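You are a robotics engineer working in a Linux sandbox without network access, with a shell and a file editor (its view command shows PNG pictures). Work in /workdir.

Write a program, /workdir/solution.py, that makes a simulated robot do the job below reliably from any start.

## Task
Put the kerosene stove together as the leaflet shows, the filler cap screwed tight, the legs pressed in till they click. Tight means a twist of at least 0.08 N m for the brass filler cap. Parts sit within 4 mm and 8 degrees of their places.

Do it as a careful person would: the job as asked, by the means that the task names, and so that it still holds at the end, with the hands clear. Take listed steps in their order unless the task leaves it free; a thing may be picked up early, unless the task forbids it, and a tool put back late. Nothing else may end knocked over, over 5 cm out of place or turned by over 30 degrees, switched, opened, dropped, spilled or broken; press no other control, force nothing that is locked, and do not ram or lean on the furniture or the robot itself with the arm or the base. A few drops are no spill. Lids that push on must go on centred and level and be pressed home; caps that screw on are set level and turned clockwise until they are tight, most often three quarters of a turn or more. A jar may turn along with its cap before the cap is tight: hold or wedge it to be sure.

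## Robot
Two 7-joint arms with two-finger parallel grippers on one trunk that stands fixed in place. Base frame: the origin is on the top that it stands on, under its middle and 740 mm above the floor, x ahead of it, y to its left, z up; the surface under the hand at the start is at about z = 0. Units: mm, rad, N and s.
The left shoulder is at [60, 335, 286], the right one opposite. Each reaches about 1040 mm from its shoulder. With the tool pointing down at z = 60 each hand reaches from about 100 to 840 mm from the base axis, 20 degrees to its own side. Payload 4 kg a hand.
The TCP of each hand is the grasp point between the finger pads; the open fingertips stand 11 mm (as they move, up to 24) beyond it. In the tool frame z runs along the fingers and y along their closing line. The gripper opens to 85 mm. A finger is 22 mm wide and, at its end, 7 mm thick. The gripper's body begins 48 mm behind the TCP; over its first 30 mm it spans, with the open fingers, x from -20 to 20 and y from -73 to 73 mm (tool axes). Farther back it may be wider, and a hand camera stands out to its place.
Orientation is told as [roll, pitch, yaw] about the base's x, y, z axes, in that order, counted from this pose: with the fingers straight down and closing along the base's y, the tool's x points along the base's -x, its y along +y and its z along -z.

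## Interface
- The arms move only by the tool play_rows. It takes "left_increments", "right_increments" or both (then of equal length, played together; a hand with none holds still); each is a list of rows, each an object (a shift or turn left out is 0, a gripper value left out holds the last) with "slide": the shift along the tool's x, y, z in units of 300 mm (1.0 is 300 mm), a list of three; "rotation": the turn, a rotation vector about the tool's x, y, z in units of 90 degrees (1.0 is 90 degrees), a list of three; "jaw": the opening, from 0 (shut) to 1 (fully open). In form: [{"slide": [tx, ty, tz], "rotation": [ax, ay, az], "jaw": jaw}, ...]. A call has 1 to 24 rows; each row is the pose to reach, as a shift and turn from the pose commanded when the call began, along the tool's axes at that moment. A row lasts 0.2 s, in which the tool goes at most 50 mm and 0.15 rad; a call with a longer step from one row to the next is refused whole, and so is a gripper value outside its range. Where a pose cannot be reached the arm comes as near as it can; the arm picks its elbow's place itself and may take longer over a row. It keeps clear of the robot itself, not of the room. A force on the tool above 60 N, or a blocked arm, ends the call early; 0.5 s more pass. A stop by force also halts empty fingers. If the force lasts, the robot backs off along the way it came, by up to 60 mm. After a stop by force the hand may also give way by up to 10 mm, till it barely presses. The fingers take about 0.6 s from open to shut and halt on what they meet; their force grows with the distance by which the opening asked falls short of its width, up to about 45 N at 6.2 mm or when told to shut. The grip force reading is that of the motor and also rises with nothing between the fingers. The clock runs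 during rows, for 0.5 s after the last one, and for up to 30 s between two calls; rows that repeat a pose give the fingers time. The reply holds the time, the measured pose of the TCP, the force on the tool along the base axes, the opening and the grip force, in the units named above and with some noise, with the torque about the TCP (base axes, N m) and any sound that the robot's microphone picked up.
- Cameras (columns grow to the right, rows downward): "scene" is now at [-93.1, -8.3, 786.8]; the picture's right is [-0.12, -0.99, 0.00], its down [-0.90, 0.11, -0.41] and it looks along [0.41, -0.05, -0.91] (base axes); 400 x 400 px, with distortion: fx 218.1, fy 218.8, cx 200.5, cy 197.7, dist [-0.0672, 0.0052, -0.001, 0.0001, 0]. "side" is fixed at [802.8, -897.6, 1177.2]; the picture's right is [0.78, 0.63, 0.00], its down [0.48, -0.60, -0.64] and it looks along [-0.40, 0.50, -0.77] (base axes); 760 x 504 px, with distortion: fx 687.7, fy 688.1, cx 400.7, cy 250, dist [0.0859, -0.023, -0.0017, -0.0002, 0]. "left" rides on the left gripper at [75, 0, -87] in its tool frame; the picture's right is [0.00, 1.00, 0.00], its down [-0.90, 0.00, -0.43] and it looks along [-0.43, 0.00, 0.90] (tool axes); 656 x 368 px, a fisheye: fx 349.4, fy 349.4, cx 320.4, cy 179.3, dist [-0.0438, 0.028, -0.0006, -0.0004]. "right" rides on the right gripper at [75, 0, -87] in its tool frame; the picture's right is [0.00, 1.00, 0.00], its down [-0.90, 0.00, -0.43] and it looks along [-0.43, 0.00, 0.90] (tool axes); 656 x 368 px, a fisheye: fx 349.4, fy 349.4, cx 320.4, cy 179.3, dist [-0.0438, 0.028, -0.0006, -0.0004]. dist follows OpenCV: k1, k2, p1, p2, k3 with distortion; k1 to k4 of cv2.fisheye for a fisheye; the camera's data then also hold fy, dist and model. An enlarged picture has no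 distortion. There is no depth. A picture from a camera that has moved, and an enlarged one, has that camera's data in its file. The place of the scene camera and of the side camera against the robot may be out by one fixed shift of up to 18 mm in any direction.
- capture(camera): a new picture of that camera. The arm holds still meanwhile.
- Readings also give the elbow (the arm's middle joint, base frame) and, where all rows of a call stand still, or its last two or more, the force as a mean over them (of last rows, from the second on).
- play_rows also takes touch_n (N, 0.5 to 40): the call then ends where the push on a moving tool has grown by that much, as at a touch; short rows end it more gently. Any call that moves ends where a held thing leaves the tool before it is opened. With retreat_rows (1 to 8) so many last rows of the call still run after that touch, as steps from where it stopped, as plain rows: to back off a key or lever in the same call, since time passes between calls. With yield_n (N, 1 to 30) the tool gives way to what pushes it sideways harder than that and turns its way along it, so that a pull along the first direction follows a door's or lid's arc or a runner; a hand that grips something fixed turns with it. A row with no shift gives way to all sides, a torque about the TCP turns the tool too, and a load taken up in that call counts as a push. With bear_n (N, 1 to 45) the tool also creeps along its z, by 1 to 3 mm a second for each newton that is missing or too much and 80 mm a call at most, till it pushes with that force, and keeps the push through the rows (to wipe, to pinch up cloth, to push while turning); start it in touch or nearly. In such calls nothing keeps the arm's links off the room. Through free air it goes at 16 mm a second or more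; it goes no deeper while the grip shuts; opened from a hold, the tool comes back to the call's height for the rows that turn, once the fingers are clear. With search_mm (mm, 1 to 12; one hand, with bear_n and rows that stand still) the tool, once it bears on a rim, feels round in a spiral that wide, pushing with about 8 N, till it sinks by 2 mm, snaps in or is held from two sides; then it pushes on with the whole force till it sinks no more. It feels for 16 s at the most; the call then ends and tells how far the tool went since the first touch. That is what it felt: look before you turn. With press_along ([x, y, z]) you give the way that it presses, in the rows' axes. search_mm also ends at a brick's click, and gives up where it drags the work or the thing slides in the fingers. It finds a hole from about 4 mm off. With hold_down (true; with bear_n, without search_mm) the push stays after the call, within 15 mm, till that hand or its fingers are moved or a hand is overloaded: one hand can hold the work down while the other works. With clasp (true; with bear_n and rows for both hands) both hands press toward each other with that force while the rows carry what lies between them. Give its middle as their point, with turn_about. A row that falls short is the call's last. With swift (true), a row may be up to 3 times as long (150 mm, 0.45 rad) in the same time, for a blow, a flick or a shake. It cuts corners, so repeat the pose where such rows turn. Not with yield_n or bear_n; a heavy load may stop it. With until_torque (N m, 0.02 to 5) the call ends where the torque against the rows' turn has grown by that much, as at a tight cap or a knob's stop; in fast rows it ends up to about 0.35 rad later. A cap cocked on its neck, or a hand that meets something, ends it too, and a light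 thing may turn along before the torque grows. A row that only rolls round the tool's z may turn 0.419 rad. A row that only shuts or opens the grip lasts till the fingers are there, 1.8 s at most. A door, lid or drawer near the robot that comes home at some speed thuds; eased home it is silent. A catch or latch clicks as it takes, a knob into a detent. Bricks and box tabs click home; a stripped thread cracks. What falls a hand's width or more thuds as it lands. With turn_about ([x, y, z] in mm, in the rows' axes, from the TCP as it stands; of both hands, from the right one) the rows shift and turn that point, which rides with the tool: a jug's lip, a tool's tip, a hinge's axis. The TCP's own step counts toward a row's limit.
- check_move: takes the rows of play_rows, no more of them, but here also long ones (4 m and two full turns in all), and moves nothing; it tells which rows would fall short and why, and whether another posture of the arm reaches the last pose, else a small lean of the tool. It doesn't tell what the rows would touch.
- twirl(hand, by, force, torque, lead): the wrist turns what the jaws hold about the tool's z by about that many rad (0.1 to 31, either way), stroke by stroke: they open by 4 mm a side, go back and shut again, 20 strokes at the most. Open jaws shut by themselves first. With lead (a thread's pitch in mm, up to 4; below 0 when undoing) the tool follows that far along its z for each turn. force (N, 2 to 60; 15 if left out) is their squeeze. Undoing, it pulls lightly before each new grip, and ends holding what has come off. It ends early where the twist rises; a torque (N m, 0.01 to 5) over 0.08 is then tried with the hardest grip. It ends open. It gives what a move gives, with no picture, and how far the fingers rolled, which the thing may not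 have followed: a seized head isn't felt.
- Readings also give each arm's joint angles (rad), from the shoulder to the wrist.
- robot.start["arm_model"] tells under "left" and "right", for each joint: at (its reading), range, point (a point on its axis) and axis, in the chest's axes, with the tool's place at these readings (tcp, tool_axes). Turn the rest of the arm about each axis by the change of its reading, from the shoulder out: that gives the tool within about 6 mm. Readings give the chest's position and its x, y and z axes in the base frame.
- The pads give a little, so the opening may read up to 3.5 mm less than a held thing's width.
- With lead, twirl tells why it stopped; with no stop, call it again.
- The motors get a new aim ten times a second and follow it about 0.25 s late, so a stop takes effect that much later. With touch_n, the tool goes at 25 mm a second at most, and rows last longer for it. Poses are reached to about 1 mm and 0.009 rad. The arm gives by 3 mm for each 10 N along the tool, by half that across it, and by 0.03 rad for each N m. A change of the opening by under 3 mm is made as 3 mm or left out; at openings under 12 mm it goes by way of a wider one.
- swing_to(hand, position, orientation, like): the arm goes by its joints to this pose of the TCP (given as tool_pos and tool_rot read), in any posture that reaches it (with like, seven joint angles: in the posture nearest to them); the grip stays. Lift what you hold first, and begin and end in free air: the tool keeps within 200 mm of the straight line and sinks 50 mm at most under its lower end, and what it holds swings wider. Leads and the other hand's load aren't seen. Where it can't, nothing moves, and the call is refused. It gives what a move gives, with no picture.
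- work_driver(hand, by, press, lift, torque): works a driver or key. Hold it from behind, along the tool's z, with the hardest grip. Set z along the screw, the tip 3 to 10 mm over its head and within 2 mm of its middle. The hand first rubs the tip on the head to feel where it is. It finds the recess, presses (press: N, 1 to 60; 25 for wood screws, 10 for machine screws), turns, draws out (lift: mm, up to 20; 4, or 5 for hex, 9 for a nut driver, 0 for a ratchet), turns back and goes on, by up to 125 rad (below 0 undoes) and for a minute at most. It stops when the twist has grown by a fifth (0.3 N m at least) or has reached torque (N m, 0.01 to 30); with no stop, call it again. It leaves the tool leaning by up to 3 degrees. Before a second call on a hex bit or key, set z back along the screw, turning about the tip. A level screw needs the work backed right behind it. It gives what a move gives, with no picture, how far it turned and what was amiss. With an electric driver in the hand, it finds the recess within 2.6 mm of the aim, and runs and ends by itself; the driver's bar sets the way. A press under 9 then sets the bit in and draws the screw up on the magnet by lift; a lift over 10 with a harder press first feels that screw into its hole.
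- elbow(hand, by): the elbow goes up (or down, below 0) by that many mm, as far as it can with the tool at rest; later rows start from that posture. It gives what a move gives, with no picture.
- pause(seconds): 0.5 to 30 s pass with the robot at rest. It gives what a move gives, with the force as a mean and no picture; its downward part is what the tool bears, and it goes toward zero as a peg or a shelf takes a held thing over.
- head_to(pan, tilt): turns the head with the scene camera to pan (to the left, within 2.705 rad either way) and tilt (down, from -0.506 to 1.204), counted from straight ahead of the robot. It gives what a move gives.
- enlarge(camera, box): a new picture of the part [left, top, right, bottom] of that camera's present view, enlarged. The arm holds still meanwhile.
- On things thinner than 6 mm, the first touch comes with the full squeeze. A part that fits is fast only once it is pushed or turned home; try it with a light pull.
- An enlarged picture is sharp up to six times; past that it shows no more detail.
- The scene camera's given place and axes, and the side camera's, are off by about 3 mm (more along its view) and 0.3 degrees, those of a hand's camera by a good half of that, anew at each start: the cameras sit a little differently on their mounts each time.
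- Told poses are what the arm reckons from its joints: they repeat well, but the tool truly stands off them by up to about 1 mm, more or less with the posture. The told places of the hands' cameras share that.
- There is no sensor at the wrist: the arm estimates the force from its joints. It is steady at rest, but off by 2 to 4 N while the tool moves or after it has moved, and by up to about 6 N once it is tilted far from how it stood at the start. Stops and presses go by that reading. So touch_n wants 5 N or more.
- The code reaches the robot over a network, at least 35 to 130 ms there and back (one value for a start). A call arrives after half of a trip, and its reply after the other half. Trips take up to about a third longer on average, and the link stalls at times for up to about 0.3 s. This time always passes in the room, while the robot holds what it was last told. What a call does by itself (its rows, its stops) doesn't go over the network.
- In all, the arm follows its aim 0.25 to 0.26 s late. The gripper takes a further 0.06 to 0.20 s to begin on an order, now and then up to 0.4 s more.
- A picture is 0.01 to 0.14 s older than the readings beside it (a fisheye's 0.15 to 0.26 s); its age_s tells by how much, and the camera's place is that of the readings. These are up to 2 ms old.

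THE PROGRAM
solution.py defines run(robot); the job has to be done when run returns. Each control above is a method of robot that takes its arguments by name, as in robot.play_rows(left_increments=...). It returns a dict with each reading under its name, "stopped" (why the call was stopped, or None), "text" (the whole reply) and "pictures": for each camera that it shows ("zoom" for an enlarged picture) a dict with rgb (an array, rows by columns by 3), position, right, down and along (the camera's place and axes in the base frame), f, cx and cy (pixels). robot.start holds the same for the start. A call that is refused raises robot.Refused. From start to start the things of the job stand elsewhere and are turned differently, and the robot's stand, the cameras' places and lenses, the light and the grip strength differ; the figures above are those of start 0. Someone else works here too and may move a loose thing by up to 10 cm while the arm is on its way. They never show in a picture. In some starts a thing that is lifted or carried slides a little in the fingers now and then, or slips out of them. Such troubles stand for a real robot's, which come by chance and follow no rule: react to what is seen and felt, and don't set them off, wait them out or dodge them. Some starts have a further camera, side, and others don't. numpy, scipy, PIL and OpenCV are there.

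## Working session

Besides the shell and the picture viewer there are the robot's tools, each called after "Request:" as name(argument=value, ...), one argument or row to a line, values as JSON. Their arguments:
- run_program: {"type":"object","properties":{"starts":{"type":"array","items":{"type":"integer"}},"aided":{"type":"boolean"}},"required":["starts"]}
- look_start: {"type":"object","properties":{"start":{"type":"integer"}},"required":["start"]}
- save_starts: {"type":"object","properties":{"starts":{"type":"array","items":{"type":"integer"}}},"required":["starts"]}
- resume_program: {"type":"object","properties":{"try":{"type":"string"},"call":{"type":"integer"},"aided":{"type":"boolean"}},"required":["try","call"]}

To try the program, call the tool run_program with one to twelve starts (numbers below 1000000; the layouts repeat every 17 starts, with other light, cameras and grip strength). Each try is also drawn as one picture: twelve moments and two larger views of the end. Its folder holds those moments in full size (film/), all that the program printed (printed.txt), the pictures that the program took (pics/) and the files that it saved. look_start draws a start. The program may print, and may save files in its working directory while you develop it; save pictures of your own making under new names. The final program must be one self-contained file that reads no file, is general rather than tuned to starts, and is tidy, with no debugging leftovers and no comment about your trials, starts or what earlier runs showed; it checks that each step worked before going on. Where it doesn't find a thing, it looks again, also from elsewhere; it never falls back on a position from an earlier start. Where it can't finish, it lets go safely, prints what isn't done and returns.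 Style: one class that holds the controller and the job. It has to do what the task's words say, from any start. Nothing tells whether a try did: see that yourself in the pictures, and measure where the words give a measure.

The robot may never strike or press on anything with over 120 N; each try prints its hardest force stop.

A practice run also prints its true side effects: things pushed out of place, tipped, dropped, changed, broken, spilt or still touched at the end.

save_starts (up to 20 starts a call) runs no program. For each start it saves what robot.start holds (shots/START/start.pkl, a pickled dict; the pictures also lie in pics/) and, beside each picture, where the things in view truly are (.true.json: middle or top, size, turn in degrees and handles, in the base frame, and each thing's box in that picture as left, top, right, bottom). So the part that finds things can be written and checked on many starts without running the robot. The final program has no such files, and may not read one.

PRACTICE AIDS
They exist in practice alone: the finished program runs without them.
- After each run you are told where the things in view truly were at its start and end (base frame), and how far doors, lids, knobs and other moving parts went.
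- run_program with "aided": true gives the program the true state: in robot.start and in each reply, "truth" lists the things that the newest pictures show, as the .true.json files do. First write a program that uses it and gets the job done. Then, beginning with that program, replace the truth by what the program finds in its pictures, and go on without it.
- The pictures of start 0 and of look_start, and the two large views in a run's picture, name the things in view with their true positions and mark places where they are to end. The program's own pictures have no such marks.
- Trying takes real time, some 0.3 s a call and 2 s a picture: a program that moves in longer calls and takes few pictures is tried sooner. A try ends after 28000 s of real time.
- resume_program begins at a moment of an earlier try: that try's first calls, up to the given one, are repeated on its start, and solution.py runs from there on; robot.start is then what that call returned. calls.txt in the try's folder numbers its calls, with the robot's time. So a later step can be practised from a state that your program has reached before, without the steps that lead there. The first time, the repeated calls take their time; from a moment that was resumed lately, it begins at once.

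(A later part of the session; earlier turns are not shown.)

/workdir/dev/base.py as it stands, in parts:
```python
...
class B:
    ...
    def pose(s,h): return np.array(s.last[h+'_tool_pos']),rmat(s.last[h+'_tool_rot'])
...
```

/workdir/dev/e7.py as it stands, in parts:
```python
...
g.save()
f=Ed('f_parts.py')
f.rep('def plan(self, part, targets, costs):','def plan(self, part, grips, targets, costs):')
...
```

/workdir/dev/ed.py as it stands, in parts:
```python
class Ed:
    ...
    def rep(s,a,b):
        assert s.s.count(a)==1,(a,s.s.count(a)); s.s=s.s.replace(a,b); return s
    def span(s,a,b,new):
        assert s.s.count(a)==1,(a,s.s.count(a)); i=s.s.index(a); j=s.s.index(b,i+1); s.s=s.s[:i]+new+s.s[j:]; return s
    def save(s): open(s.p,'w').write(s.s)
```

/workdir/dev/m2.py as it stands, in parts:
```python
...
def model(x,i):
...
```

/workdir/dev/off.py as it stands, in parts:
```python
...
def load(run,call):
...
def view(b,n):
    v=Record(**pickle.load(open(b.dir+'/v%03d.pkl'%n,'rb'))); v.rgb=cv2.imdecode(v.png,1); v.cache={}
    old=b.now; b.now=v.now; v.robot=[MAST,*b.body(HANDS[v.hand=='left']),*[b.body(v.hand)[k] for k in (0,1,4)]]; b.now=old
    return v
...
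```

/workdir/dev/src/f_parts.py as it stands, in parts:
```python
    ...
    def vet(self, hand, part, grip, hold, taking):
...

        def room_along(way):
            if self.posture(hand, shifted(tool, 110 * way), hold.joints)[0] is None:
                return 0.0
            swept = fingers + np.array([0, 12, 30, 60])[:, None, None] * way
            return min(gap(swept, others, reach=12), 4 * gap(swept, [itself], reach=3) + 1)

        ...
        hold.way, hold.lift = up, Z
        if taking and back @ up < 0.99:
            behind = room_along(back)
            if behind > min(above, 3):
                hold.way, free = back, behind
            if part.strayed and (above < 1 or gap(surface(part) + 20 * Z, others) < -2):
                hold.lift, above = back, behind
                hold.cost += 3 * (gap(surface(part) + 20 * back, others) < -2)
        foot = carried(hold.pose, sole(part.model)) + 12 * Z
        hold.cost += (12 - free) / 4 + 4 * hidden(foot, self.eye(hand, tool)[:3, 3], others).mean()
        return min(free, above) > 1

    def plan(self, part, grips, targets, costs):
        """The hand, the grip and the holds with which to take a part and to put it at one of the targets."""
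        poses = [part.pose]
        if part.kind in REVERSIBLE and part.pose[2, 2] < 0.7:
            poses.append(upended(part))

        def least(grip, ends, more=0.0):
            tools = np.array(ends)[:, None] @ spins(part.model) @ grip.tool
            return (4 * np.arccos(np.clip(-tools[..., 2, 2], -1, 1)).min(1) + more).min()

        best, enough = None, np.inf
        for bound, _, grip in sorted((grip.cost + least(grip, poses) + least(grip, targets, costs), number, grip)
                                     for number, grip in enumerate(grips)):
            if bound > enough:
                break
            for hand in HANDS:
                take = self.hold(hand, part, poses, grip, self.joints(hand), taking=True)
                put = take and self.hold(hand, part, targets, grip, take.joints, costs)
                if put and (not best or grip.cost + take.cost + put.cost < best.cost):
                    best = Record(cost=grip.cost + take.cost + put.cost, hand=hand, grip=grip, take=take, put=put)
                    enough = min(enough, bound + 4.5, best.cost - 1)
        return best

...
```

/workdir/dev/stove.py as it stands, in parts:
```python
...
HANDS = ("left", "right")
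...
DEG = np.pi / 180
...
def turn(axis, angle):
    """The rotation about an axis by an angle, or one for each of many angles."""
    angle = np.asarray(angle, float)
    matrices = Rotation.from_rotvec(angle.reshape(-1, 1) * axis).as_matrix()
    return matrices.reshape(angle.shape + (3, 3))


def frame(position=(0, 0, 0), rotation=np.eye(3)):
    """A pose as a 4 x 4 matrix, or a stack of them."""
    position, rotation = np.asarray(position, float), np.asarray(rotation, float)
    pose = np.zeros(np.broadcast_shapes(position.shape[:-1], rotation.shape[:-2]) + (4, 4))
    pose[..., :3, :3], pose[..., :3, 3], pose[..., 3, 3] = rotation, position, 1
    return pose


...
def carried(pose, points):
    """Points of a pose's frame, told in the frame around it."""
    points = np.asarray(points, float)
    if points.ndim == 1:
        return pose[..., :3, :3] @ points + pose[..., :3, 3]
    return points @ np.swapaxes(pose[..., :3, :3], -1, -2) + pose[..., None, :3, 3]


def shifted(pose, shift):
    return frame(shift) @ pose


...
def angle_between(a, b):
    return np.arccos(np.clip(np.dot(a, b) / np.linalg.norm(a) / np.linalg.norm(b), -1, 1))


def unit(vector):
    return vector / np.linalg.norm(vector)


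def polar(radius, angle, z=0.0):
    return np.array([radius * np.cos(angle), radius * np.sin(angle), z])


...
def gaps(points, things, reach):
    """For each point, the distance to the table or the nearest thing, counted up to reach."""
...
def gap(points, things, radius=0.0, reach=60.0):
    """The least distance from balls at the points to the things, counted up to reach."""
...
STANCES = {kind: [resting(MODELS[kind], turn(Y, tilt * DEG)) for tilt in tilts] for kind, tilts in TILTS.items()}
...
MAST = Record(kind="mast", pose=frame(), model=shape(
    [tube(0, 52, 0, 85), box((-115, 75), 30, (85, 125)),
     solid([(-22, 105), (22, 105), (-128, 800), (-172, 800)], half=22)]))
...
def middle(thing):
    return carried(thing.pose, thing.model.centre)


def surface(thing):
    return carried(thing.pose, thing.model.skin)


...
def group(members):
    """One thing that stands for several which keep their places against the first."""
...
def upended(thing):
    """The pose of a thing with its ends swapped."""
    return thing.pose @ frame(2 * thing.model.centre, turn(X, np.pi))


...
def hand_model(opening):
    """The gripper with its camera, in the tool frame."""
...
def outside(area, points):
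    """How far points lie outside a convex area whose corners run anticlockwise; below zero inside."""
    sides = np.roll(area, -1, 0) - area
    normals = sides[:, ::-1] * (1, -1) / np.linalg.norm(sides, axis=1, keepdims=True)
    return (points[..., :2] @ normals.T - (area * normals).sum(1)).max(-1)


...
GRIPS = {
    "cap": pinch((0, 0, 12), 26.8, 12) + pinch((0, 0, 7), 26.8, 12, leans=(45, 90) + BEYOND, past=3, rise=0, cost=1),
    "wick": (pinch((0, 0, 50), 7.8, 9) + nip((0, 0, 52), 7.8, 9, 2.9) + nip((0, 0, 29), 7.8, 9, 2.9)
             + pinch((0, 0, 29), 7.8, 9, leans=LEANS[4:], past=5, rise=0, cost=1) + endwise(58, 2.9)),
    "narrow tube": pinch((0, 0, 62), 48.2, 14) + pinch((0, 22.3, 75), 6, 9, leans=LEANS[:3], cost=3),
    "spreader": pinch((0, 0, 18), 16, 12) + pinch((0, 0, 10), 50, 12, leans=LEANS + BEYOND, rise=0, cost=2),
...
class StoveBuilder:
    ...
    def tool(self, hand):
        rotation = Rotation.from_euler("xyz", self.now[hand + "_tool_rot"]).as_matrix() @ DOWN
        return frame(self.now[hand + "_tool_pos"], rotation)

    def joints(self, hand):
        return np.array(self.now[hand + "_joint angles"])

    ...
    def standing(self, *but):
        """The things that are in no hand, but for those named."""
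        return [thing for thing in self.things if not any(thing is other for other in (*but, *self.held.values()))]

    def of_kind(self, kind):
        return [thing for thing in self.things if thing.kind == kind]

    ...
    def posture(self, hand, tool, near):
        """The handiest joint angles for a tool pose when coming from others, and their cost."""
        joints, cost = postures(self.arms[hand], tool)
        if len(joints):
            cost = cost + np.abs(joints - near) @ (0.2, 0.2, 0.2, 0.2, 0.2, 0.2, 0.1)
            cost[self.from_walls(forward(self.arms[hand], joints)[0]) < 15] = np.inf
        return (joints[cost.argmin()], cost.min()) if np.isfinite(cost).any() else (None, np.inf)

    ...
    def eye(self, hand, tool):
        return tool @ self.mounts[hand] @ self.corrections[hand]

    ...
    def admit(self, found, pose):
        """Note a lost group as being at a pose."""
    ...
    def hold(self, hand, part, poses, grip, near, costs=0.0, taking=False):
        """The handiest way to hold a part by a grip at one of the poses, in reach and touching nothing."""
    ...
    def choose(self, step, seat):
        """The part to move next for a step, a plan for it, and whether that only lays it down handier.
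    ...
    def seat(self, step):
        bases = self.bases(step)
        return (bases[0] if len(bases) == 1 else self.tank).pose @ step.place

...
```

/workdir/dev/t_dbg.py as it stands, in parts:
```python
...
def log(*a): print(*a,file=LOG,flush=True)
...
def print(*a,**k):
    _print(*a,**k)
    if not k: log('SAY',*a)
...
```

```bash
cd /workdir/dev; cat t_dbg.py; cat state.sh; cat t_next.py; cat t_a.py; cat build.sh
```

```text
import pickle, time, traceback, base64, zlib
np.set_printoptions(precision=2,suppress=True,linewidth=200)
LOG=open('log.txt','w')
def log(*a): print(*a,file=LOG,flush=True)
_print=print
def print(*a,**k):
    _print(*a,**k)
    if not k: log('SAY',*a)
def P(T): return '%s %s'%(T[:3,3].round(2),(Rotation.from_matrix(T[:3,:3]).as_rotvec()/DEG).round(2))
KIND={id(m):k for k,m in MODELS.items()}
_search=search; QUIET=[0]
def search(sought,*a,**k):
    QUIET[0]+=1; r=_search(sought,*a,**k); QUIET[0]-=1
    if r and r[0].merit>0.05: log('search',sought.kind,'ZOOM' if a[0][0].fisheye is None else '',[(round(float(t.merit),2),round(float(t.support),2),round(float(t.shown),2),carried(t.pose,t.model.centre).round().tolist()) for t in r[:3]])
    return r
def draw(views,thing,others):
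    for v in views:
        if not hasattr(v,'shown'): v.shown=v.rgb.copy()
        pts,_=visible_outline(v,thing,others,7)
        for u in project(v,carried(thing.pose,pts)): cv2.circle(v.shown,(int(round(u[0])),int(round(u[1]))),1,(255,0,0) if 'green' in thing.model.colours else (0,255,255),-1)
        cv2.imwrite('o%03d.jpg'%v.n,v.shown[...,::-1])
_anywhere=search_anywhere
def search_anywhere(model,views,known,*a,**k):
    t=time.process_time(); QUIET[0]+=1; r=_anywhere(model,views,known,*a,**k); QUIET[0]-=1
    log('ANYWHERE',KIND.get(id(model)),[v.n for v in views],'merit %.2f'%r.merit,middle(r),'axis',r.pose[:3,2],'%.1fs'%(time.process_time()-t)); draw(views,r,known)
    return r
_fit=fit
def fit(views,thing,others,freedom):
    a=thing.pose; s=_fit(views,thing,others,freedom)
    if not QUIET[0]:
        c=thing.model.centre*(1,1,0) if id(thing.model) in KIND else thing.model.centre
        log('  fit',KIND.get(id(thing.model)),[v.n for v in views],'s=%.2f'%s,'at',carried(thing.pose,c),'moved',carried(thing.pose,c)-carried(a,c),(Rotation.from_matrix(thing.pose[:3,:3]@a[:3,:3].T).as_rotvec()/DEG).round(2))
        draw(views,thing,others)
    return s
class Dbg(StoveBuilder):
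    n=0; calls=0
    def act(self,control,**a):
        before=self.now
        try: return super().act(control,**a)
        finally:
            r=self.now; self.calls+=r is not before
            if r is before: log('REFUSED',control,a if control=='swing_to' else '')
            h=a.get('hand') or next((h for h in HANDS if h+'_increments' in a),None) or (control=='pause' and next((h for h in HANDS if self.held[h]),None))
            if h:
                extra=[l for l in r['text'].split('\n') if not l.startswith(('clock','left_','right_','chest','head','left joints','right joints','truth'))]
                log('  #%d %.1f %s %s'%(self.calls,r['clock'],control[:5],h[0]),r[h+'_tool_pos'],r[h+'_tool_rot'],'F',r[h+'_ft_force'],'w',r[h+'_gripper_width'],{k:v for k,v in a.items() if k not in('hand','position','orientation','like','seconds',h+'_increments')} or '',r[h+'_joint angles'] if control=='swing_to' else '',' | '.join(extra))
    def view(self,hand,points=None):
        v=super().view(hand,points); self.n+=1; self.calls+=1; v.n=self.n
        slim=lambda ts:[(t.kind,t.pose) for t in ts]
        d={k:x for k,x in vars(v).items() if k not in('cache','robot','rgb')}
        d.update(hand=hand,now={k:x for k,x in self.now.items() if k not in('pictures','text')},things=slim(self.things),png=cv2.imencode('.png',v.rgb)[1],table=self.table)
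        pickle.dump(d,open('v%03d.pkl'%self.n,'wb')); log('  view',self.n,hand,'zoom %.1f'%(v.f/349.4))
        return v
    def truth(self,hand,part):
        if 'truth' not in self.robot.start: return
        r=self.robot.capture(camera=hand); self.calls+=1
        ts=sorted(r.get('truth',[]),key=lambda t:np.linalg.norm(np.array(t['centre'])-middle(part)))
        log('TRUTH',[(t['name'],t['centre'],t['yaw'],t['tilt']) for t in ts[:1]],'mine',middle(part))
    def confirm(self,hand,part,seat):
        log('RELEASED',part.kind,P(part.pose))
        try: super().confirm(hand,part,seat)
        finally: self.truth(hand,part)
    def work(self,step):
        self.checkpoint('step %d %s try %d'%([s is step for s in self.steps].index(True),step.kind,step.tries))
        super().work(step)
    def survey(self):
        if not self.things: super().survey()
        log('FOUND',[(t.kind,t.pose[:3,3].round().tolist()) for t in self.things],'LOST',[s.kind for s in self.lost])
    def plan(self,part,*a):
        t=time.process_time(); p=super().plan(part,*a)
        log('PLAN',part.kind,middle(part),len(a[1]),p and (p.hand,round(float(p.cost),1),([g is p.grip for g in GRIPS[part.kind]]+[True]).index(True),len(a[0]),'tilts',round(angle_between(p.take.tool[:3,2],-Z)/DEG),round(angle_between(p.put.tool[:3,2],-Z)/DEG)),'%.1fs'%(time.process_time()-t)); return p
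    def checkpoint(self,name):
        class Pk(pickle.Pickler):
            def persistent_id(s,o): return KIND.get(id(o))
        d={k:x for k,x in vars(self).items() if k not in('robot','now')}; d['now']={k:x for k,x in self.now.items() if k not in('pictures','text')}
        d['lenses']={h:{**l,'rgb':np.zeros((368,656,0),np.uint8)} for h,l in self.lenses.items()}
        with open('ck%04d.pkl'%self.calls,'wb') as f: Pk(f).dump(d)
        log('CHECKPOINT',self.calls,name,'clock',self.now['clock'])
def builder(robot,cls=Dbg):
    if 'STATE' not in globals(): return cls(robot)
    import io
    class Un(pickle.Unpickler):
        def persistent_load(s,k): return MODELS[k]
    b=cls.__new__(cls); vars(b).update(Un(io.BytesIO(zlib.decompress(base64.b64decode(STATE)))).load()); b.robot=robot; b.now=robot.start
    if not hasattr(b,'trail'):
        b.trail={h:[] for h in HANDS}; b.phantoms=[]
        for t in b.things+[m for s in b.lost for m in s.members]: t.missed_at=middle(t)
    return b
#!/bin/bash
# state.sh run call -> t_state.py
python3 -c "
import base64,zlib,sys,glob
f=glob.glob('/workdir/runs/$1*/ck%04d.pkl'%$2)[0]
open('/workdir/dev/t_state.py','w').write('\nSTATE=%r\n'%base64.b64encode(zlib.compress(open(f,'rb').read())))"

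class Next(Dbg):
    def work(self,step):
        first=vars(self).setdefault('first',[s is step for s in self.steps].index(True))
        if all(s.done for s in self.steps[:first+1]): raise KeyboardInterrupt
        super().work(step)
def run(robot):
    b=builder(robot,Next); vars(b).pop('first',0)
    try: b.run()
    except KeyboardInterrupt: pass
    except Exception: log(traceback.format_exc())
    log('END cpu',time.process_time(),'clock',b.now['clock'])
def run(robot):
    b=builder(robot)
    try: b.run()
    except Exception: log(traceback.format_exc())
    log('END cpu',time.process_time(),'clock',b.now['clock'])
#!/bin/bash
cd /workdir/dev; cat src/*.py > stove.py; cat stove.py "$@" > ../solution.py; python3 -m py_compile ../solution.py
```

```bash
cd /workdir/dev; sed -n 524,575p /workdir/runs/031_start23/log.txt | cut -c1-220; cat > x13.py <<'EOF'
from off import *
b=load('031_start23',462)
v=view(b,b.n)
print([ (s.kind,middle(s)) for s in b.lost])
s=b.lost[0]; b.admit(s,s.pose); part=s.members[0]
print(part.pose, part.relaid)
for i,g in enumerate(GRIPS['wide tube']):
    r=[]
    for h in HANDS:
        t=b.hold(h,part,[part.pose,upended(part)],g,b.joints(h),taking=True)
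        r.append(t and round(angle_between(t.tool[:3,2],-Z)/DEG))
    print(i,g.width,round(angle_between(g.tool[:3,2],-Z)/DEG),g.tool[:3,3],r, gap(carried(g.tool,hand_model(round(g.width+g.spare)).skin),[Record(model=part.model,pose=np.eye(4))]))
EOF
python3 x13.py
```

```text
CHECKPOINT 419 step 9 wide tube try 1 clock 786.2
PLAN wide tube [362.8 407.2  44. ] 1 ('left', 4.6, 1, 18, 'tilts', 0, 0) 1.8s
  #420 791.8 swing r [421.7, -95.7, 314.8] [0.004, 0.002, -2.621] F [-0.9, 1.6, 0.0] w 27.6  [0.56, 0.297, -0.021, 1.48, 0.01, 1.363, -0.061] 
  #421 794.0 swing r [400.0, -336.2, 390.5] [0.002, 0.003, -3.138] F [-0.3, -0.4, 0.4] w 27.6  [0.106, 0.056, 0.136, 1.534, -0.005, 1.55, 0.033] 
  #422 795.2 play_ l [301.1, 575.5, 390.6] [-0.004, 0.0, -0.002] F [2.8, -0.5, -1.0] w 13.6   
  #423 798.0 swing l [385.3, 445.3, 182.1] [0.0, 0.005, -0.52] F [1.4, 0.5, 0.4] w 13.6  [-0.344, 0.251, -0.002, 2.014, 0.005, 0.878, -2.283] 
  view 69 left zoom 2.7
  fit wide tube [69] s=0.62 at [362.72 407.22  -0.09] moved [-0.08  0.02 -0.09] [0. 0. 0.]
  #426 800.8 play_ l [385.0, 445.5, 120.6] [-0.002, 0.006, -0.52] F [0.9, -1.2, 1.5] w 13.6   
  view 70 left zoom 2.1
  fit wide tube [69, 70] s=0.44 at [362.66 407.2    0.04] moved [-0.06 -0.01  0.13] [0. 0. 0.]
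  #429 804.2 play_ l [385.2, 445.4, 102.3] [-0.002, 0.005, -0.518] F [1.0, -0.2, -0.3] w 13.6 {'touch_n': 9}  
  #430 805.4 play_ l [385.2, 445.2, 102.4] [-0.002, 0.005, -0.527] F [0.9, -1.8, 0.4] w 5.3   
  #431 807.8 play_ l [385.0, 445.1, 148.0] [0.002, 0.003, -0.527] F [0.0, -0.5, -3.4] w 5.3 {'touch_n': 20}  
  #432 809.6 play_ l [384.7, 445.5, 298.2] [0.0, 0.005, -0.527] F [1.7, -0.9, -2.1] w 5.3   
  #433 811.2 swing l [393.9, 391.2, 298.2] [-0.002, 0.002, -0.684] F [0.5, 0.7, -1.0] w 0.0  [-0.208, 0.099, -0.023, 1.785, 0.002, 1.26, -2.274] heard: thud | stopped (left hand): the held thing left the tool; the comman
SAY the wide tube slipped out of the left hand
  #434 812.6 play_ l [393.8, 392.5, 298.1] [-0.002, 0.0, -0.681] F [1.1, -0.6, 0.8] w 5.9   
  #435 815.6 play_ l [393.9, 392.4, 358.7] [-0.002, 0.0, -0.681] F [-0.4, -0.9, -0.2] w 5.9 {'touch_n': 15}  
CHECKPOINT 435 step 9 wide tube try 2 clock 815.6
  #436 817.9 swing l [361.8, 326.5, 370.5] [0.0, 0.351, -1.572] F [1.4, 1.1, -0.4] w 5.9  [0.08, 0.033, -0.274, 1.684, 0.337, 1.553, -1.951] 
  view 71 left zoom 1.0
  #439 822.2 swing l [395.4, 180.7, 370.0] [0.0, 0.353, -2.091] F [-1.2, 0.8, 1.2] w 5.9  [0.682, 0.145, -0.024, 1.559, 0.349, 1.511, -1.792] 
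  view 72 left zoom 1.0
  #442 829.3 swing l [425.1, 391.6, 207.9] [-0.003, -0.353, -2.618] F [0.6, 0.6, 1.1] w 5.9  [-0.241, 0.496, 0.009, 1.6, -0.096, 1.388, -0.241] 
  view 73 left zoom 1.7
  #445 834.0 swing l [331.7, 416.3, 208.2] [-0.002, -0.352, -1.047] F [2.1, -1.3, -0.9] w 5.9  [-0.648, 0.105, 0.047, 2.178, -0.431, 0.967, -1.133] 
  view 74 left zoom 1.6
  #448 839.6 swing l [302.7, 353.2, 190.4] [-0.002, -0.078, -3.139] F [2.3, -0.9, 1.4] w 5.9  [-0.112, 0.075, -0.024, 2.213, 0.014, 0.932, 0.077] 
  #449 843.9 swing l [331.6, 296.9, 207.7] [0.0, -0.354, 1.047] F [0.6, 0.8, -0.5] w 5.9  [0.314, 0.045, -0.211, 2.25, 0.469, 0.906, 1.264] 
  view 75 left zoom 1.7
  #452 848.0 swing l [399.7, 298.1, 207.2] [0.004, -0.347, 2.095] F [0.6, -0.4, 0.1] w 5.9  [0.278, 0.375, -0.03, 1.803, 0.255, 1.237, 0.625] 
  view 76 left zoom 1.6
ANYWHERE wide tube [73, 74, 75, 76] merit 0.00 [365.62 356.83 239.84] axis [-0.  0.  1.] 17.4s
  #455 870.4 swing l [332.8, 543.3, 370.8] [-0.002, 0.349, -2.618] F [0.4, -1.7, -0.9] w 5.9  [-0.749, -0.168, -0.017, 1.862, -0.079, 1.105, 0.23] 
  view 77 left zoom 1.0
search wide tube  [(0.27, 0.67, 1.0, [456.0, 564.0, 47.0]), (0.27, 0.67, 1.0, [456.0, 564.0, 47.0]), (0.26, 0.67, 1.0, [456.0, 564.0, 47.0])]
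  #458 874.8 swing l [405.5, 534.7, 258.0] [0.002, 0.349, -2.616] F [-0.1, 0.2, -1.0] w 5.9  [-0.654, 0.059, -0.115, 2.035, 0.0, 0.7, 0.014] 
  view 78 left zoom 2.9
search wide tube ZOOM [(0.28, 0.65, 1.0, [456.0, 564.0, 47.0]), (0.28, 0.65, 1.0, [456.0, 564.0, 47.0]), (0.26, 0.65, 1.0, [456.0, 564.0, 47.0])]
PLAN wide tube [455.68 563.97  47.  ] 1 None 1.1s
PLAN wide tube [455.68 563.97  47.  ] 9 None 1.0s
PLAN wide tube [455.68 563.97  47.  ] 9 None 1.0s
PLAN wide tube [455.68 563.97  47.  ] 9 None 1.0s
PLAN wide tube [455.68 563.97  47.  ] 9 None 1.0s
PLAN wide tube [455.68 563.97  47.  ] 9 None 0.0s
PLAN wide tube [455.68 563.97  47.  ] 9 None 0.0s
PLAN wide tube [455.68 563.97  47.  ] 9 None 0.0s
PLAN wide tube [455.68 563.97  47.  ] 9 None 0.0s
SAY the wide tube cannot be reached
  #461 886.8 play_ l [405.4, 534.9, 258.2] [0.002, 0.349, -2.615] F [0.1, 0.1, -0.9] w 10.8   
  #462 889.9 play_ l [405.4, 534.8, 317.9] [0.001, 0.351, -2.614] F [0.5, 0.7, -1.0] w 10.8 {'touch_n': 15}  
[('wide tube', array([455.68, 563.97,  47.  ]))]
[[  0.    -0.85   0.53 432.16]
 [  0.     0.53   0.85 526.78]
 [ -1.     0.     0.    47.  ]
 [  0.     0.     0.     1.  ]] 0
0 5.5 15 [  4.59  44.3  102.92] [None, None] 3.525
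1 5.5 0 [  0.    44.3  102.23] [None, None] 3.76
2 5.5 15 [ -4.59  44.3  102.92] [None, None] 3.525
3 7.5 60 [15.39 43.3  88.89] [None, None] -2.1149999999999998
4 7.5 45 [12.57 43.3  92.57] [None, None] 1.88
5 7.5 30 [ 8.89 43.3  95.39] [None, None] 5.073814535140991
6 7.5 30 [-8.89 43.3  95.39] [None, None] 5.073814535140991
7 7.5 45 [-12.57  43.3   92.57] [None, None] 1.88
8 7.5 60 [-15.39  43.3   88.89] [None, None] -2.1149999999999998
9 5.5 15 [  4.59 -44.3  102.92] [None, None] 3.525
10 5.5 0 [  0.   -44.3  102.23] [None, None] 3.76
11 5.5 15 [ -4.59 -44.3  102.92] [None, None] 3.525
12 7.5 60 [ 15.39 -43.3   88.89] [None, None] -2.1149999999999998
13 7.5 45 [ 12.57 -43.3   92.57] [None, None] 1.88
14 7.5 30 [  8.89 -43.3   95.39] [None, None] 5.073814535140991
15 7.5 30 [ -8.89 -43.3   95.39] [None, None] 5.073814535140991
16 7.5 45 [-12.57 -43.3   92.57] [None, None] 1.88
17 7.5 60 [-15.39 -43.3   88.89] [None, None] -2.1149999999999998
```

```bash
cd /workdir/dev; cp -r src src_031; cat > y1.py <<'EOF'
from ed import Ed
e=Ed('f_parts.py')
e.span('        def room_along(way):','        foot = carried(hold.pose, sole','''        def room_along(way, *left_behind):
            if self.posture(hand, shifted(tool, 110 * way), hold.joints)[0] is None:
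                return 0.0
            swept = fingers + np.array([0, 12, 30, 60])[:, None, None] * way
            return min(gap(swept, others, reach=12), 4 * gap(swept, left_behind, reach=3) + 1)

        back, up = -tool[:3, 2], unit(Z - tool[:3, 1] * tool[2, 1]) if taking else Z
        free = above = room_along(up, itself)
        hold.way, hold.lift = up, Z
        if taking and back @ up < 0.99:
            behind, above = room_along(back, itself), room_along(up)
            if behind > min(free, 3):
                hold.way, free = back, behind
            if part.strayed and (above < 1 or gap(surface(part) + 20 * Z, others) < -2):
                hold.lift, above = back, behind
                hold.cost += 3 * (gap(surface(part) + 20 * back, others) < -2)
''')
e.save()
EOF
cat ed.py; python3 y1.py; diff src_031/f_parts.py src/f_parts.py; ./build.sh t_dbg.py t_a.py; python3 x13.py
```

```text
class Ed:
    def __init__(s,p): s.p='/workdir/dev/src/'+p; s.s=open(s.p).read()
    def rep(s,a,b):
        assert s.s.count(a)==1,(a,s.s.count(a)); s.s=s.s.replace(a,b); return s
    def span(s,a,b,new):
        assert s.s.count(a)==1,(a,s.s.count(a)); i=s.s.index(a); j=s.s.index(b,i+1); s.s=s.s[:i]+new+s.s[j:]; return s
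    def save(s): open(s.p,'w').write(s.s)
39c39
<         def room_along(way):
---
>         def room_along(way, *left_behind):
43c43
<             return min(gap(swept, others, reach=12), 4 * gap(swept, [itself], reach=3) + 1)
---
>             return min(gap(swept, others, reach=12), 4 * gap(swept, left_behind, reach=3) + 1)
46c46
<         free = above = room_along(up)
---
>         free = above = room_along(up, itself)
49,50c49,50
<             behind = room_along(back)
<             if behind > min(above, 3):
---
>             behind, above = room_along(back, itself), room_along(up)
>             if behind > min(free, 3):
[('wide tube', array([455.68, 563.97,  47.  ]))]
[[  0.    -0.85   0.53 432.16]
 [  0.     0.53   0.85 526.78]
 [ -1.     0.     0.    47.  ]
 [  0.     0.     0.     1.  ]] 0
0 5.5 15 [  4.59  44.3  102.92] [79, None] 3.525
1 5.5 0 [  0.    44.3  102.23] [None, None] 3.76
2 5.5 15 [ -4.59  44.3  102.92] [75, 77] 3.525
3 7.5 60 [15.39 43.3  88.89] [None, None] -2.1149999999999998
4 7.5 45 [12.57 43.3  92.57] [47, 47] 1.88
5 7.5 30 [ 8.89 43.3  95.39] [64, 60] 5.073814535140991
6 7.5 30 [-8.89 43.3  95.39] [64, 60] 5.073814535140991
7 7.5 45 [-12.57  43.3   92.57] [47, 45] 1.88
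8 7.5 60 [-15.39  43.3   88.89] [None, None] -2.1149999999999998
9 5.5 15 [  4.59 -44.3  102.92] [None, 79] 3.525
10 5.5 0 [  0.   -44.3  102.23] [None, None] 3.76
11 5.5 15 [ -4.59 -44.3  102.92] [79, 75] 3.525
12 7.5 60 [ 15.39 -43.3   88.89] [None, None] -2.1149999999999998
13 7.5 45 [ 12.57 -43.3   92.57] [45, 45] 1.88
14 7.5 30 [  8.89 -43.3   95.39] [None, 60] 5.073814535140991
15 7.5 30 [ -8.89 -43.3   95.39] [64, 60] 5.073814535140991
16 7.5 45 [-12.57 -43.3   92.57] [47, 47] 1.88
17 7.5 60 [-15.39 -43.3   88.89] [None, None] -2.1149999999999998
```

```bash
cd /workdir/dev; cat > x14.py <<'EOF'
from off import *
import re,copy
kinds=sys.argv[1].split(','); N=int(sys.argv[2]); rng=np.random.default_rng(int(sys.argv[3]))
runs=['031_start%d'%k for k in (24,25,26,27,28,32)]
for kind in kinds:
  for si,stance in enumerate(STANCES[kind]):
    res=[]
    for it in range(N):
        run=runs[rng.integers(len(runs))]
        cks=[int(m.group(1)) for m in re.finditer(r'CHECKPOINT (\d+) step \d+ %s try 1 '%kind,open('/workdir/runs/%s/log.txt'%run).read())]
        b=load(run,cks[-1])
        if b.lost: continue
        step=[s for s in b.steps if not s.done][0]
        part=[t for t in b.of_kind(kind) if not t.fitted][0]
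        part.block=None; part.relaid=0
        for _ in range(1000):
            p=middle(b.tank)*(1,1,0)+polar(rng.uniform(120,380),rng.uniform(0,7))
            part.pose=frame(p,turn(Z,rng.uniform(0,7)))@shifted(stance,-carried(stance,part.model.centre)*(1,1,0))
            if outside(b.table,p)<-40 and gap(surface(part),[MAST,*b.standing(part),*(x[0] for x in b.pillars.values())])>3: break
        free=gap(surface(part),[MAST,*b.standing(part),*(x[0] for x in b.pillars.values())],reach=200)
        t=time.process_time()
        try:
            q,plan,aside=b.choose(step,b.seat(step))
            res.append('%s%d/%d'%('A' if aside else 'F',angle_between(plan.take.tool[:3,2],-Z)/DEG,angle_between(plan.put.tool[:3,2],-Z)/DEG)+('' if q is part else '?'))
        except RuntimeError as e:
            res.append('XXX'); print('   fail',kind,si,run,p.round(),'axis',part.pose[:3,2],'free %.0f'%free,flush=True)
    print(kind,si,' '.join(res),flush=True)
EOF
(timeout 560 python3 x14.py 'wide tube,narrow tube' 30 1 > /tmp/a.txt 2>&1 &  timeout 560 python3 x14.py 'ring,cap,spreader' 16 2 > /tmp/b.txt 2>&1; wait); cat /tmp/a.txt /tmp/b.txt
```

```text
wide tube 0 F0/0 F0/0 F0/0 F0/0 F0/0 F0/0 F0/0 F0/0 F0/0 F0/0 F0/0 F0/0 F0/0 F0/0 F0/0 F0/0 F0/0 F0/0 F0/0 F0/0 F0/0 F0/0 F0/0 F0/0 F0/0 F0/0 F0/0 F0/0 F0/0 F0/0
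ring 0 F0/0 F0/0 F0/0 F0/0 F0/0 F0/0 F0/0 F0/0 F0/0 F0/0 F0/0 F0/0 F0/0 F0/0 F0/0 F0/0
cap 0 F0/0 F0/0 F0/0 F14/15 F0/0 F14/15 F29/29 F14/15 F0/0 F0/0 F0/0 F14/14 F0/0 F0/0 F0/0 F0/0
   fail cap 1 031_start28 [96.  1.  0.] axis [ 0.25 -0.97  0.  ] free 29
   fail cap 1 031_start28 [ 184. -281.    0.] axis [0.99 0.13 0.  ] free 16
   fail cap 1 031_start32 [92. 22.  0.] axis [ 0.33 -0.94  0.  ] free 29
cap 1 F44/44 A9/9 A0/0 A29/59 A0/0 A0/0 A19/19 F44/44 XXX A14/14 A22/22 A14/14 A0/0 XXX XXX A0/0
```

```bash
cd /workdir/dev; ps aux | grep -c "x14" ; cat /tmp/a.txt /tmp/b.txt; diff -rq src src_031; ls /workdir/runs | tail -3
```

```text
1
wide tube 0 F0/0 F0/0 F0/0 F0/0 F0/0 F0/0 F0/0 F0/0 F0/0 F0/0 F0/0 F0/0 F0/0 F0/0 F0/0 F0/0 F0/0 F0/0 F0/0 F0/0 F0/0 F0/0 F0/0 F0/0 F0/0 F0/0 F0/0 F0/0 F0/0 F0/0
ring 0 F0/0 F0/0 F0/0 F0/0 F0/0 F0/0 F0/0 F0/0 F0/0 F0/0 F0/0 F0/0 F0/0 F0/0 F0/0 F0/0
cap 0 F0/0 F0/0 F0/0 F14/15 F0/0 F14/15 F29/29 F14/15 F0/0 F0/0 F0/0 F14/14 F0/0 F0/0 F0/0 F0/0
   fail cap 1 031_start28 [96.  1.  0.] axis [ 0.25 -0.97  0.  ] free 29
   fail cap 1 031_start28 [ 184. -281.    0.] axis [0.99 0.13 0.  ] free 16
   fail cap 1 031_start32 [92. 22.  0.] axis [ 0.33 -0.94  0.  ] free 29
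cap 1 F44/44 A9/9 A0/0 A29/59 A0/0 A0/0 A19/19 F44/44 XXX A14/14 A22/22 A14/14 A0/0 XXX XXX A0/0
Files src/f_parts.py and src_031/f_parts.py differ
031_start28
031_start30
031_start32
```

```bash
cd /workdir/dev; sed -i "s/  for si,stance in enumerate(STANCES\[kind\]):/  for si,stance in list(enumerate(STANCES[kind]))[int(sys.argv[4]):]:/; s/+('' if q is part else '?'))/+('' if q is part else '?')+'(%ds)'%(time.process_time()-t))/" x14.py; export OMP_NUM_THREADS=1 OPENBLAS_NUM_THREADS=1; (timeout 500 python3 x14.py 'wide tube' 12 1 1 > /tmp/a.txt 2>&1 &  timeout 500 python3 x14.py 'narrow tube' 12 2 1 > /tmp/b.txt 2>&1; wait); cat /tmp/a.txt /tmp/b.txt
```

```text
narrow tube 1 A30/59(15s) A45/45(11s) A17/80(5s) A9/80(11s) A30/59(10s) A29/59(11s) A10/80(14s) A30/59(8s) A9/80(19s) A29/59(9s) A20/70(10s) A19/70(11s)
```

```bash
cd /workdir/dev; cat > x13.py <<'EOF'
from off import *
import cProfile,pstats
b=load(sys.argv[1],int(sys.argv[2]))
s=b.lost[0]; b.admit(s,s.pose); part=s.members[0]
step=[s for s in b.steps if not s.done][0]
_plan=b.plan
def plan(part,*a):
    t=time.process_time(); p=_plan(part,*a)
    print('PLAN',len(a[1]),p and (p.hand,round(float(p.cost),1),([g is p.grip for g in GRIPS[part.kind]]+[True]).index(True),'tilts',round(angle_between(p.take.tool[:3,2],-Z)/DEG),round(angle_between(p.put.tool[:3,2],-Z)/DEG),p.take.way,p.put.pose[:3,2]),'%.1fs'%(time.process_time()-t),flush=True); return p
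b.plan=plan
pr=cProfile.Profile(); pr.enable()
b.choose(step,b.seat(step))
pr.disable(); pstats.Stats(pr).sort_stats('cumtime').print_stats(14)
EOF
export OMP_NUM_THREADS=1 OPENBLAS_NUM_THREADS=1; timeout 400 python3 x13.py 031_start23 462 | cut -c1-150; grep -n "CHECKPOINT.*wide" /workdir/runs/031_start30/log.txt | head -4
```

```text
PLAN 1 None 6.7s
PLAN 9 ('right', 10.5, 6, 'tilts', 60, 30, array([-0.46, -0.73,  0.5 ]), array([0., 0., 1.])) 149.9s
         61734695 function calls (61734532 primitive calls) in 157.807 seconds

   Ordered by: cumulative time
   List reduced from 277 to 14 due to restriction <14>

   ncalls  tottime  percall  cumtime  percall filename:lineno(function)
        1    0.000    0.000  157.807  157.807 /workdir/dev/stove.py:1700(choose)
      119    0.081    0.001  157.796    1.326 /workdir/dev/stove.py:1577(hold)
        2    0.000    0.000  157.649   78.824 /workdir/dev/x13.py:7(plan)
        2    0.003    0.001  157.648   78.824 /workdir/dev/stove.py:1632(plan)
        1    0.000    0.000  150.969  150.969 /workdir/dev/stove.py:1677(plan_aside)
        1    0.000    0.000  150.969  150.969 {built-in method builtins.next}
        2    0.000    0.000  150.969   75.484 /workdir/dev/stove.py:1679(<genexpr>)
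      331    0.004    0.000  145.569    0.440 /workdir/dev/stove.py:1243(can_get)
      331    0.315    0.001  145.565    0.440 /workdir/dev/stove.py:1212(route)
    13425    0.374    0.000  114.892    0.009 /workdir/dev/stove.py:1187(room)
    61363    6.481    0.000  110.562    0.002 /workdir/dev/stove.py:262(gap)
    20923    0.455    0.000   33.409    0.002 /workdir/dev/stove.py:1200(posture)
   281735   31.484    0.000   31.484    0.000 /workdir/dev/stove.py:246(box_distance)
    20923    6.705    0.000   28.111    0.001 /workdir/dev/stove.py:908(postures)


485:CHECKPOINT 367 step 9 wide tube try 1 clock 697.3
501:CHECKPOINT 380 step 9 wide tube try 2 clock 722.6
520:CHECKPOINT 388 step 9 wide tube try 3 clock 744.0
539:CHECKPOINT 396 step 9 wide tube try 4 clock 766.1
```

```bash
cd /workdir/dev; cat > y1.py <<'EOF'
from ed import Ed
e=Ed('f_parts.py')
e.rep('''                put = take and self.hold(hand, part, targets, grip, take.joints, costs)
''','''                if not take:
                    continue
                drawn_back = self.posture(hand, shifted(take.tool, 110 * take.way), take.joints)[0]
                put = self.hold(hand, part, targets, grip, drawn_back, costs)
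''')
e.save()
EOF
python3 y1.py; ./build.sh t_dbg.py t_a.py; export OMP_NUM_THREADS=1 OPENBLAS_NUM_THREADS=1; (timeout 400 python3 x13.py 031_start23 462 | cut -c1-150 | head -4 & timeout 400 python3 x13.py 031_start30 388 | cut -c1-150 | head -4; wait)
```

```text
PLAN 1 None 5.1s
PLAN 9 ('right', 11.4, 7, 'tilts', 45, 45, array([-0.7 , -0.1 ,  0.71]), array([0., 0., 1.])) 4.8s
         5603732 function calls (5603569 primitive calls) in 10.221 seconds

PLAN 1 None 7.4s
PLAN 9 ('right', 9.7, 11, 'tilts', 75, 15, array([-0.52, -0.82,  0.26]), array([0., 0., 1.])) 6.2s
         7049159 function calls (7048996 primitive calls) in 14.097 seconds
```

```bash
cd /workdir/dev; cat > y1.py <<'EOF'
from ed import Ed
e=Ed('f_parts.py')
e.rep('''gap(balls[:, 6:], others, radii[6:]) < 11 \\''','''(gaps(balls[0, 6:], others, 70) - radii[6:]).min() < 11 \\''')
e.save()
EOF
python3 y1.py; ./state.sh 031_start23 462; ./build.sh t_dbg.py t_state.py t_next.py; sed -n '460,466p' /workdir/runs/031_start23/calls.txt | cut -c1-120
```

```text
460 876.0 s enlarge
461 886.8 s play_rows
462 889.9 s play_rows
463 893.0 s swing_to
464 894.1 s pause
465 894.2 s capture
466 897.0 s swing_to
```

Request:
resume_program(
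  try="031_start23",
  call=462,
  aided=true,
)

```text
start 23: the program ran to its end; ended at 1153 s after 129 calls; force stops 0; side effects: none; picture: runs/032_start23/film.png
truly, at the start (base frame, mm): stiff wick middle [164.0, 323.0, 33.0], turned -125.0 degrees; stiff wick middle [196.0, 300.0, 33.0], turned -125.0 degrees; stiff wick middle [141.0, 291.0, 33.0], turned -125.0 degrees; stiff wick middle [173.0, 268.0, 33.0], turned -125.0 degrees; stiff wick middle [118.0, 258.0, 33.0], turned -125.0 degrees; stiff wick middle [150.0, 235.0, 33.0], turned -125.0 degrees; narrow flame tube middle [384.0, 289.0, 40.0], turned -144.0 degrees; brass flame spreader middle [41.0, 431.0, 13.0], turned -43.0 degrees; wide flame tube middle [363.0, 406.0, 44.0], turned 55.0 degrees; stove top ring middle [341.0, -101.0, 8.0], turned -90.0 degrees; iron pot rest middle [177.0, -323.0, 15.0], turned 141.0 degrees; iron pot rest middle [29.0, -106.0, 15.0], turned -41.0 degrees; iron pot rest middle [121.0, -211.0, 15.0], turned -66.0 degrees; brass filler cap middle [138.0, 520.0, 9.0], turned -96.0 degrees; stove leg middle [146.0, 23.0, 74.0], turned -119.0 degrees; stove leg middle [124.0, -17.0, 74.0], turned -119.0 degrees
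truly, at the end (base frame, mm): stiff wick middle [284.0, 118.0, 79.0], turned -60.0 degrees; stiff wick middle [226.0, 117.0, 79.0], turned -133.0 degrees; stiff wick middle [255.0, 100.0, 79.0], turned -60.0 degrees; stiff wick middle [255.0, 168.0, 79.0], turned -135.0 degrees; stiff wick middle [226.0, 152.0, 79.0], turned -105.0 degrees; stiff wick middle [285.0, 151.0, 79.0], turned -136.0 degrees; narrow flame tube middle [256.0, 134.0, 119.0], turned 172.0 degrees; brass flame spreader middle [256.0, 134.0, 165.0], turned 152.0 degrees; wide flame tube middle [255.0, 133.0, 123.0], turned 9.0 degrees; stove top ring middle [341.0, -101.0, 8.0], turned -90.0 degrees; iron pot rest middle [177.0, -323.0, 15.0], turned 141.0 degrees; iron pot rest middle [29.0, -106.0, 15.0], turned -41.0 degrees; iron pot rest middle [121.0, -211.0, 15.0], turned -66.0 degrees; brass filler cap middle [169.0, 134.0, 59.0], turned 178.0 degrees; stove leg middle [146.0, 23.0, 74.0], turned -119.0 degrees; stove leg middle [124.0, -17.0, 74.0], turned -119.0 degrees
the wide tube slipped out of the right hand
the wide tube slipped out of the right hand
```

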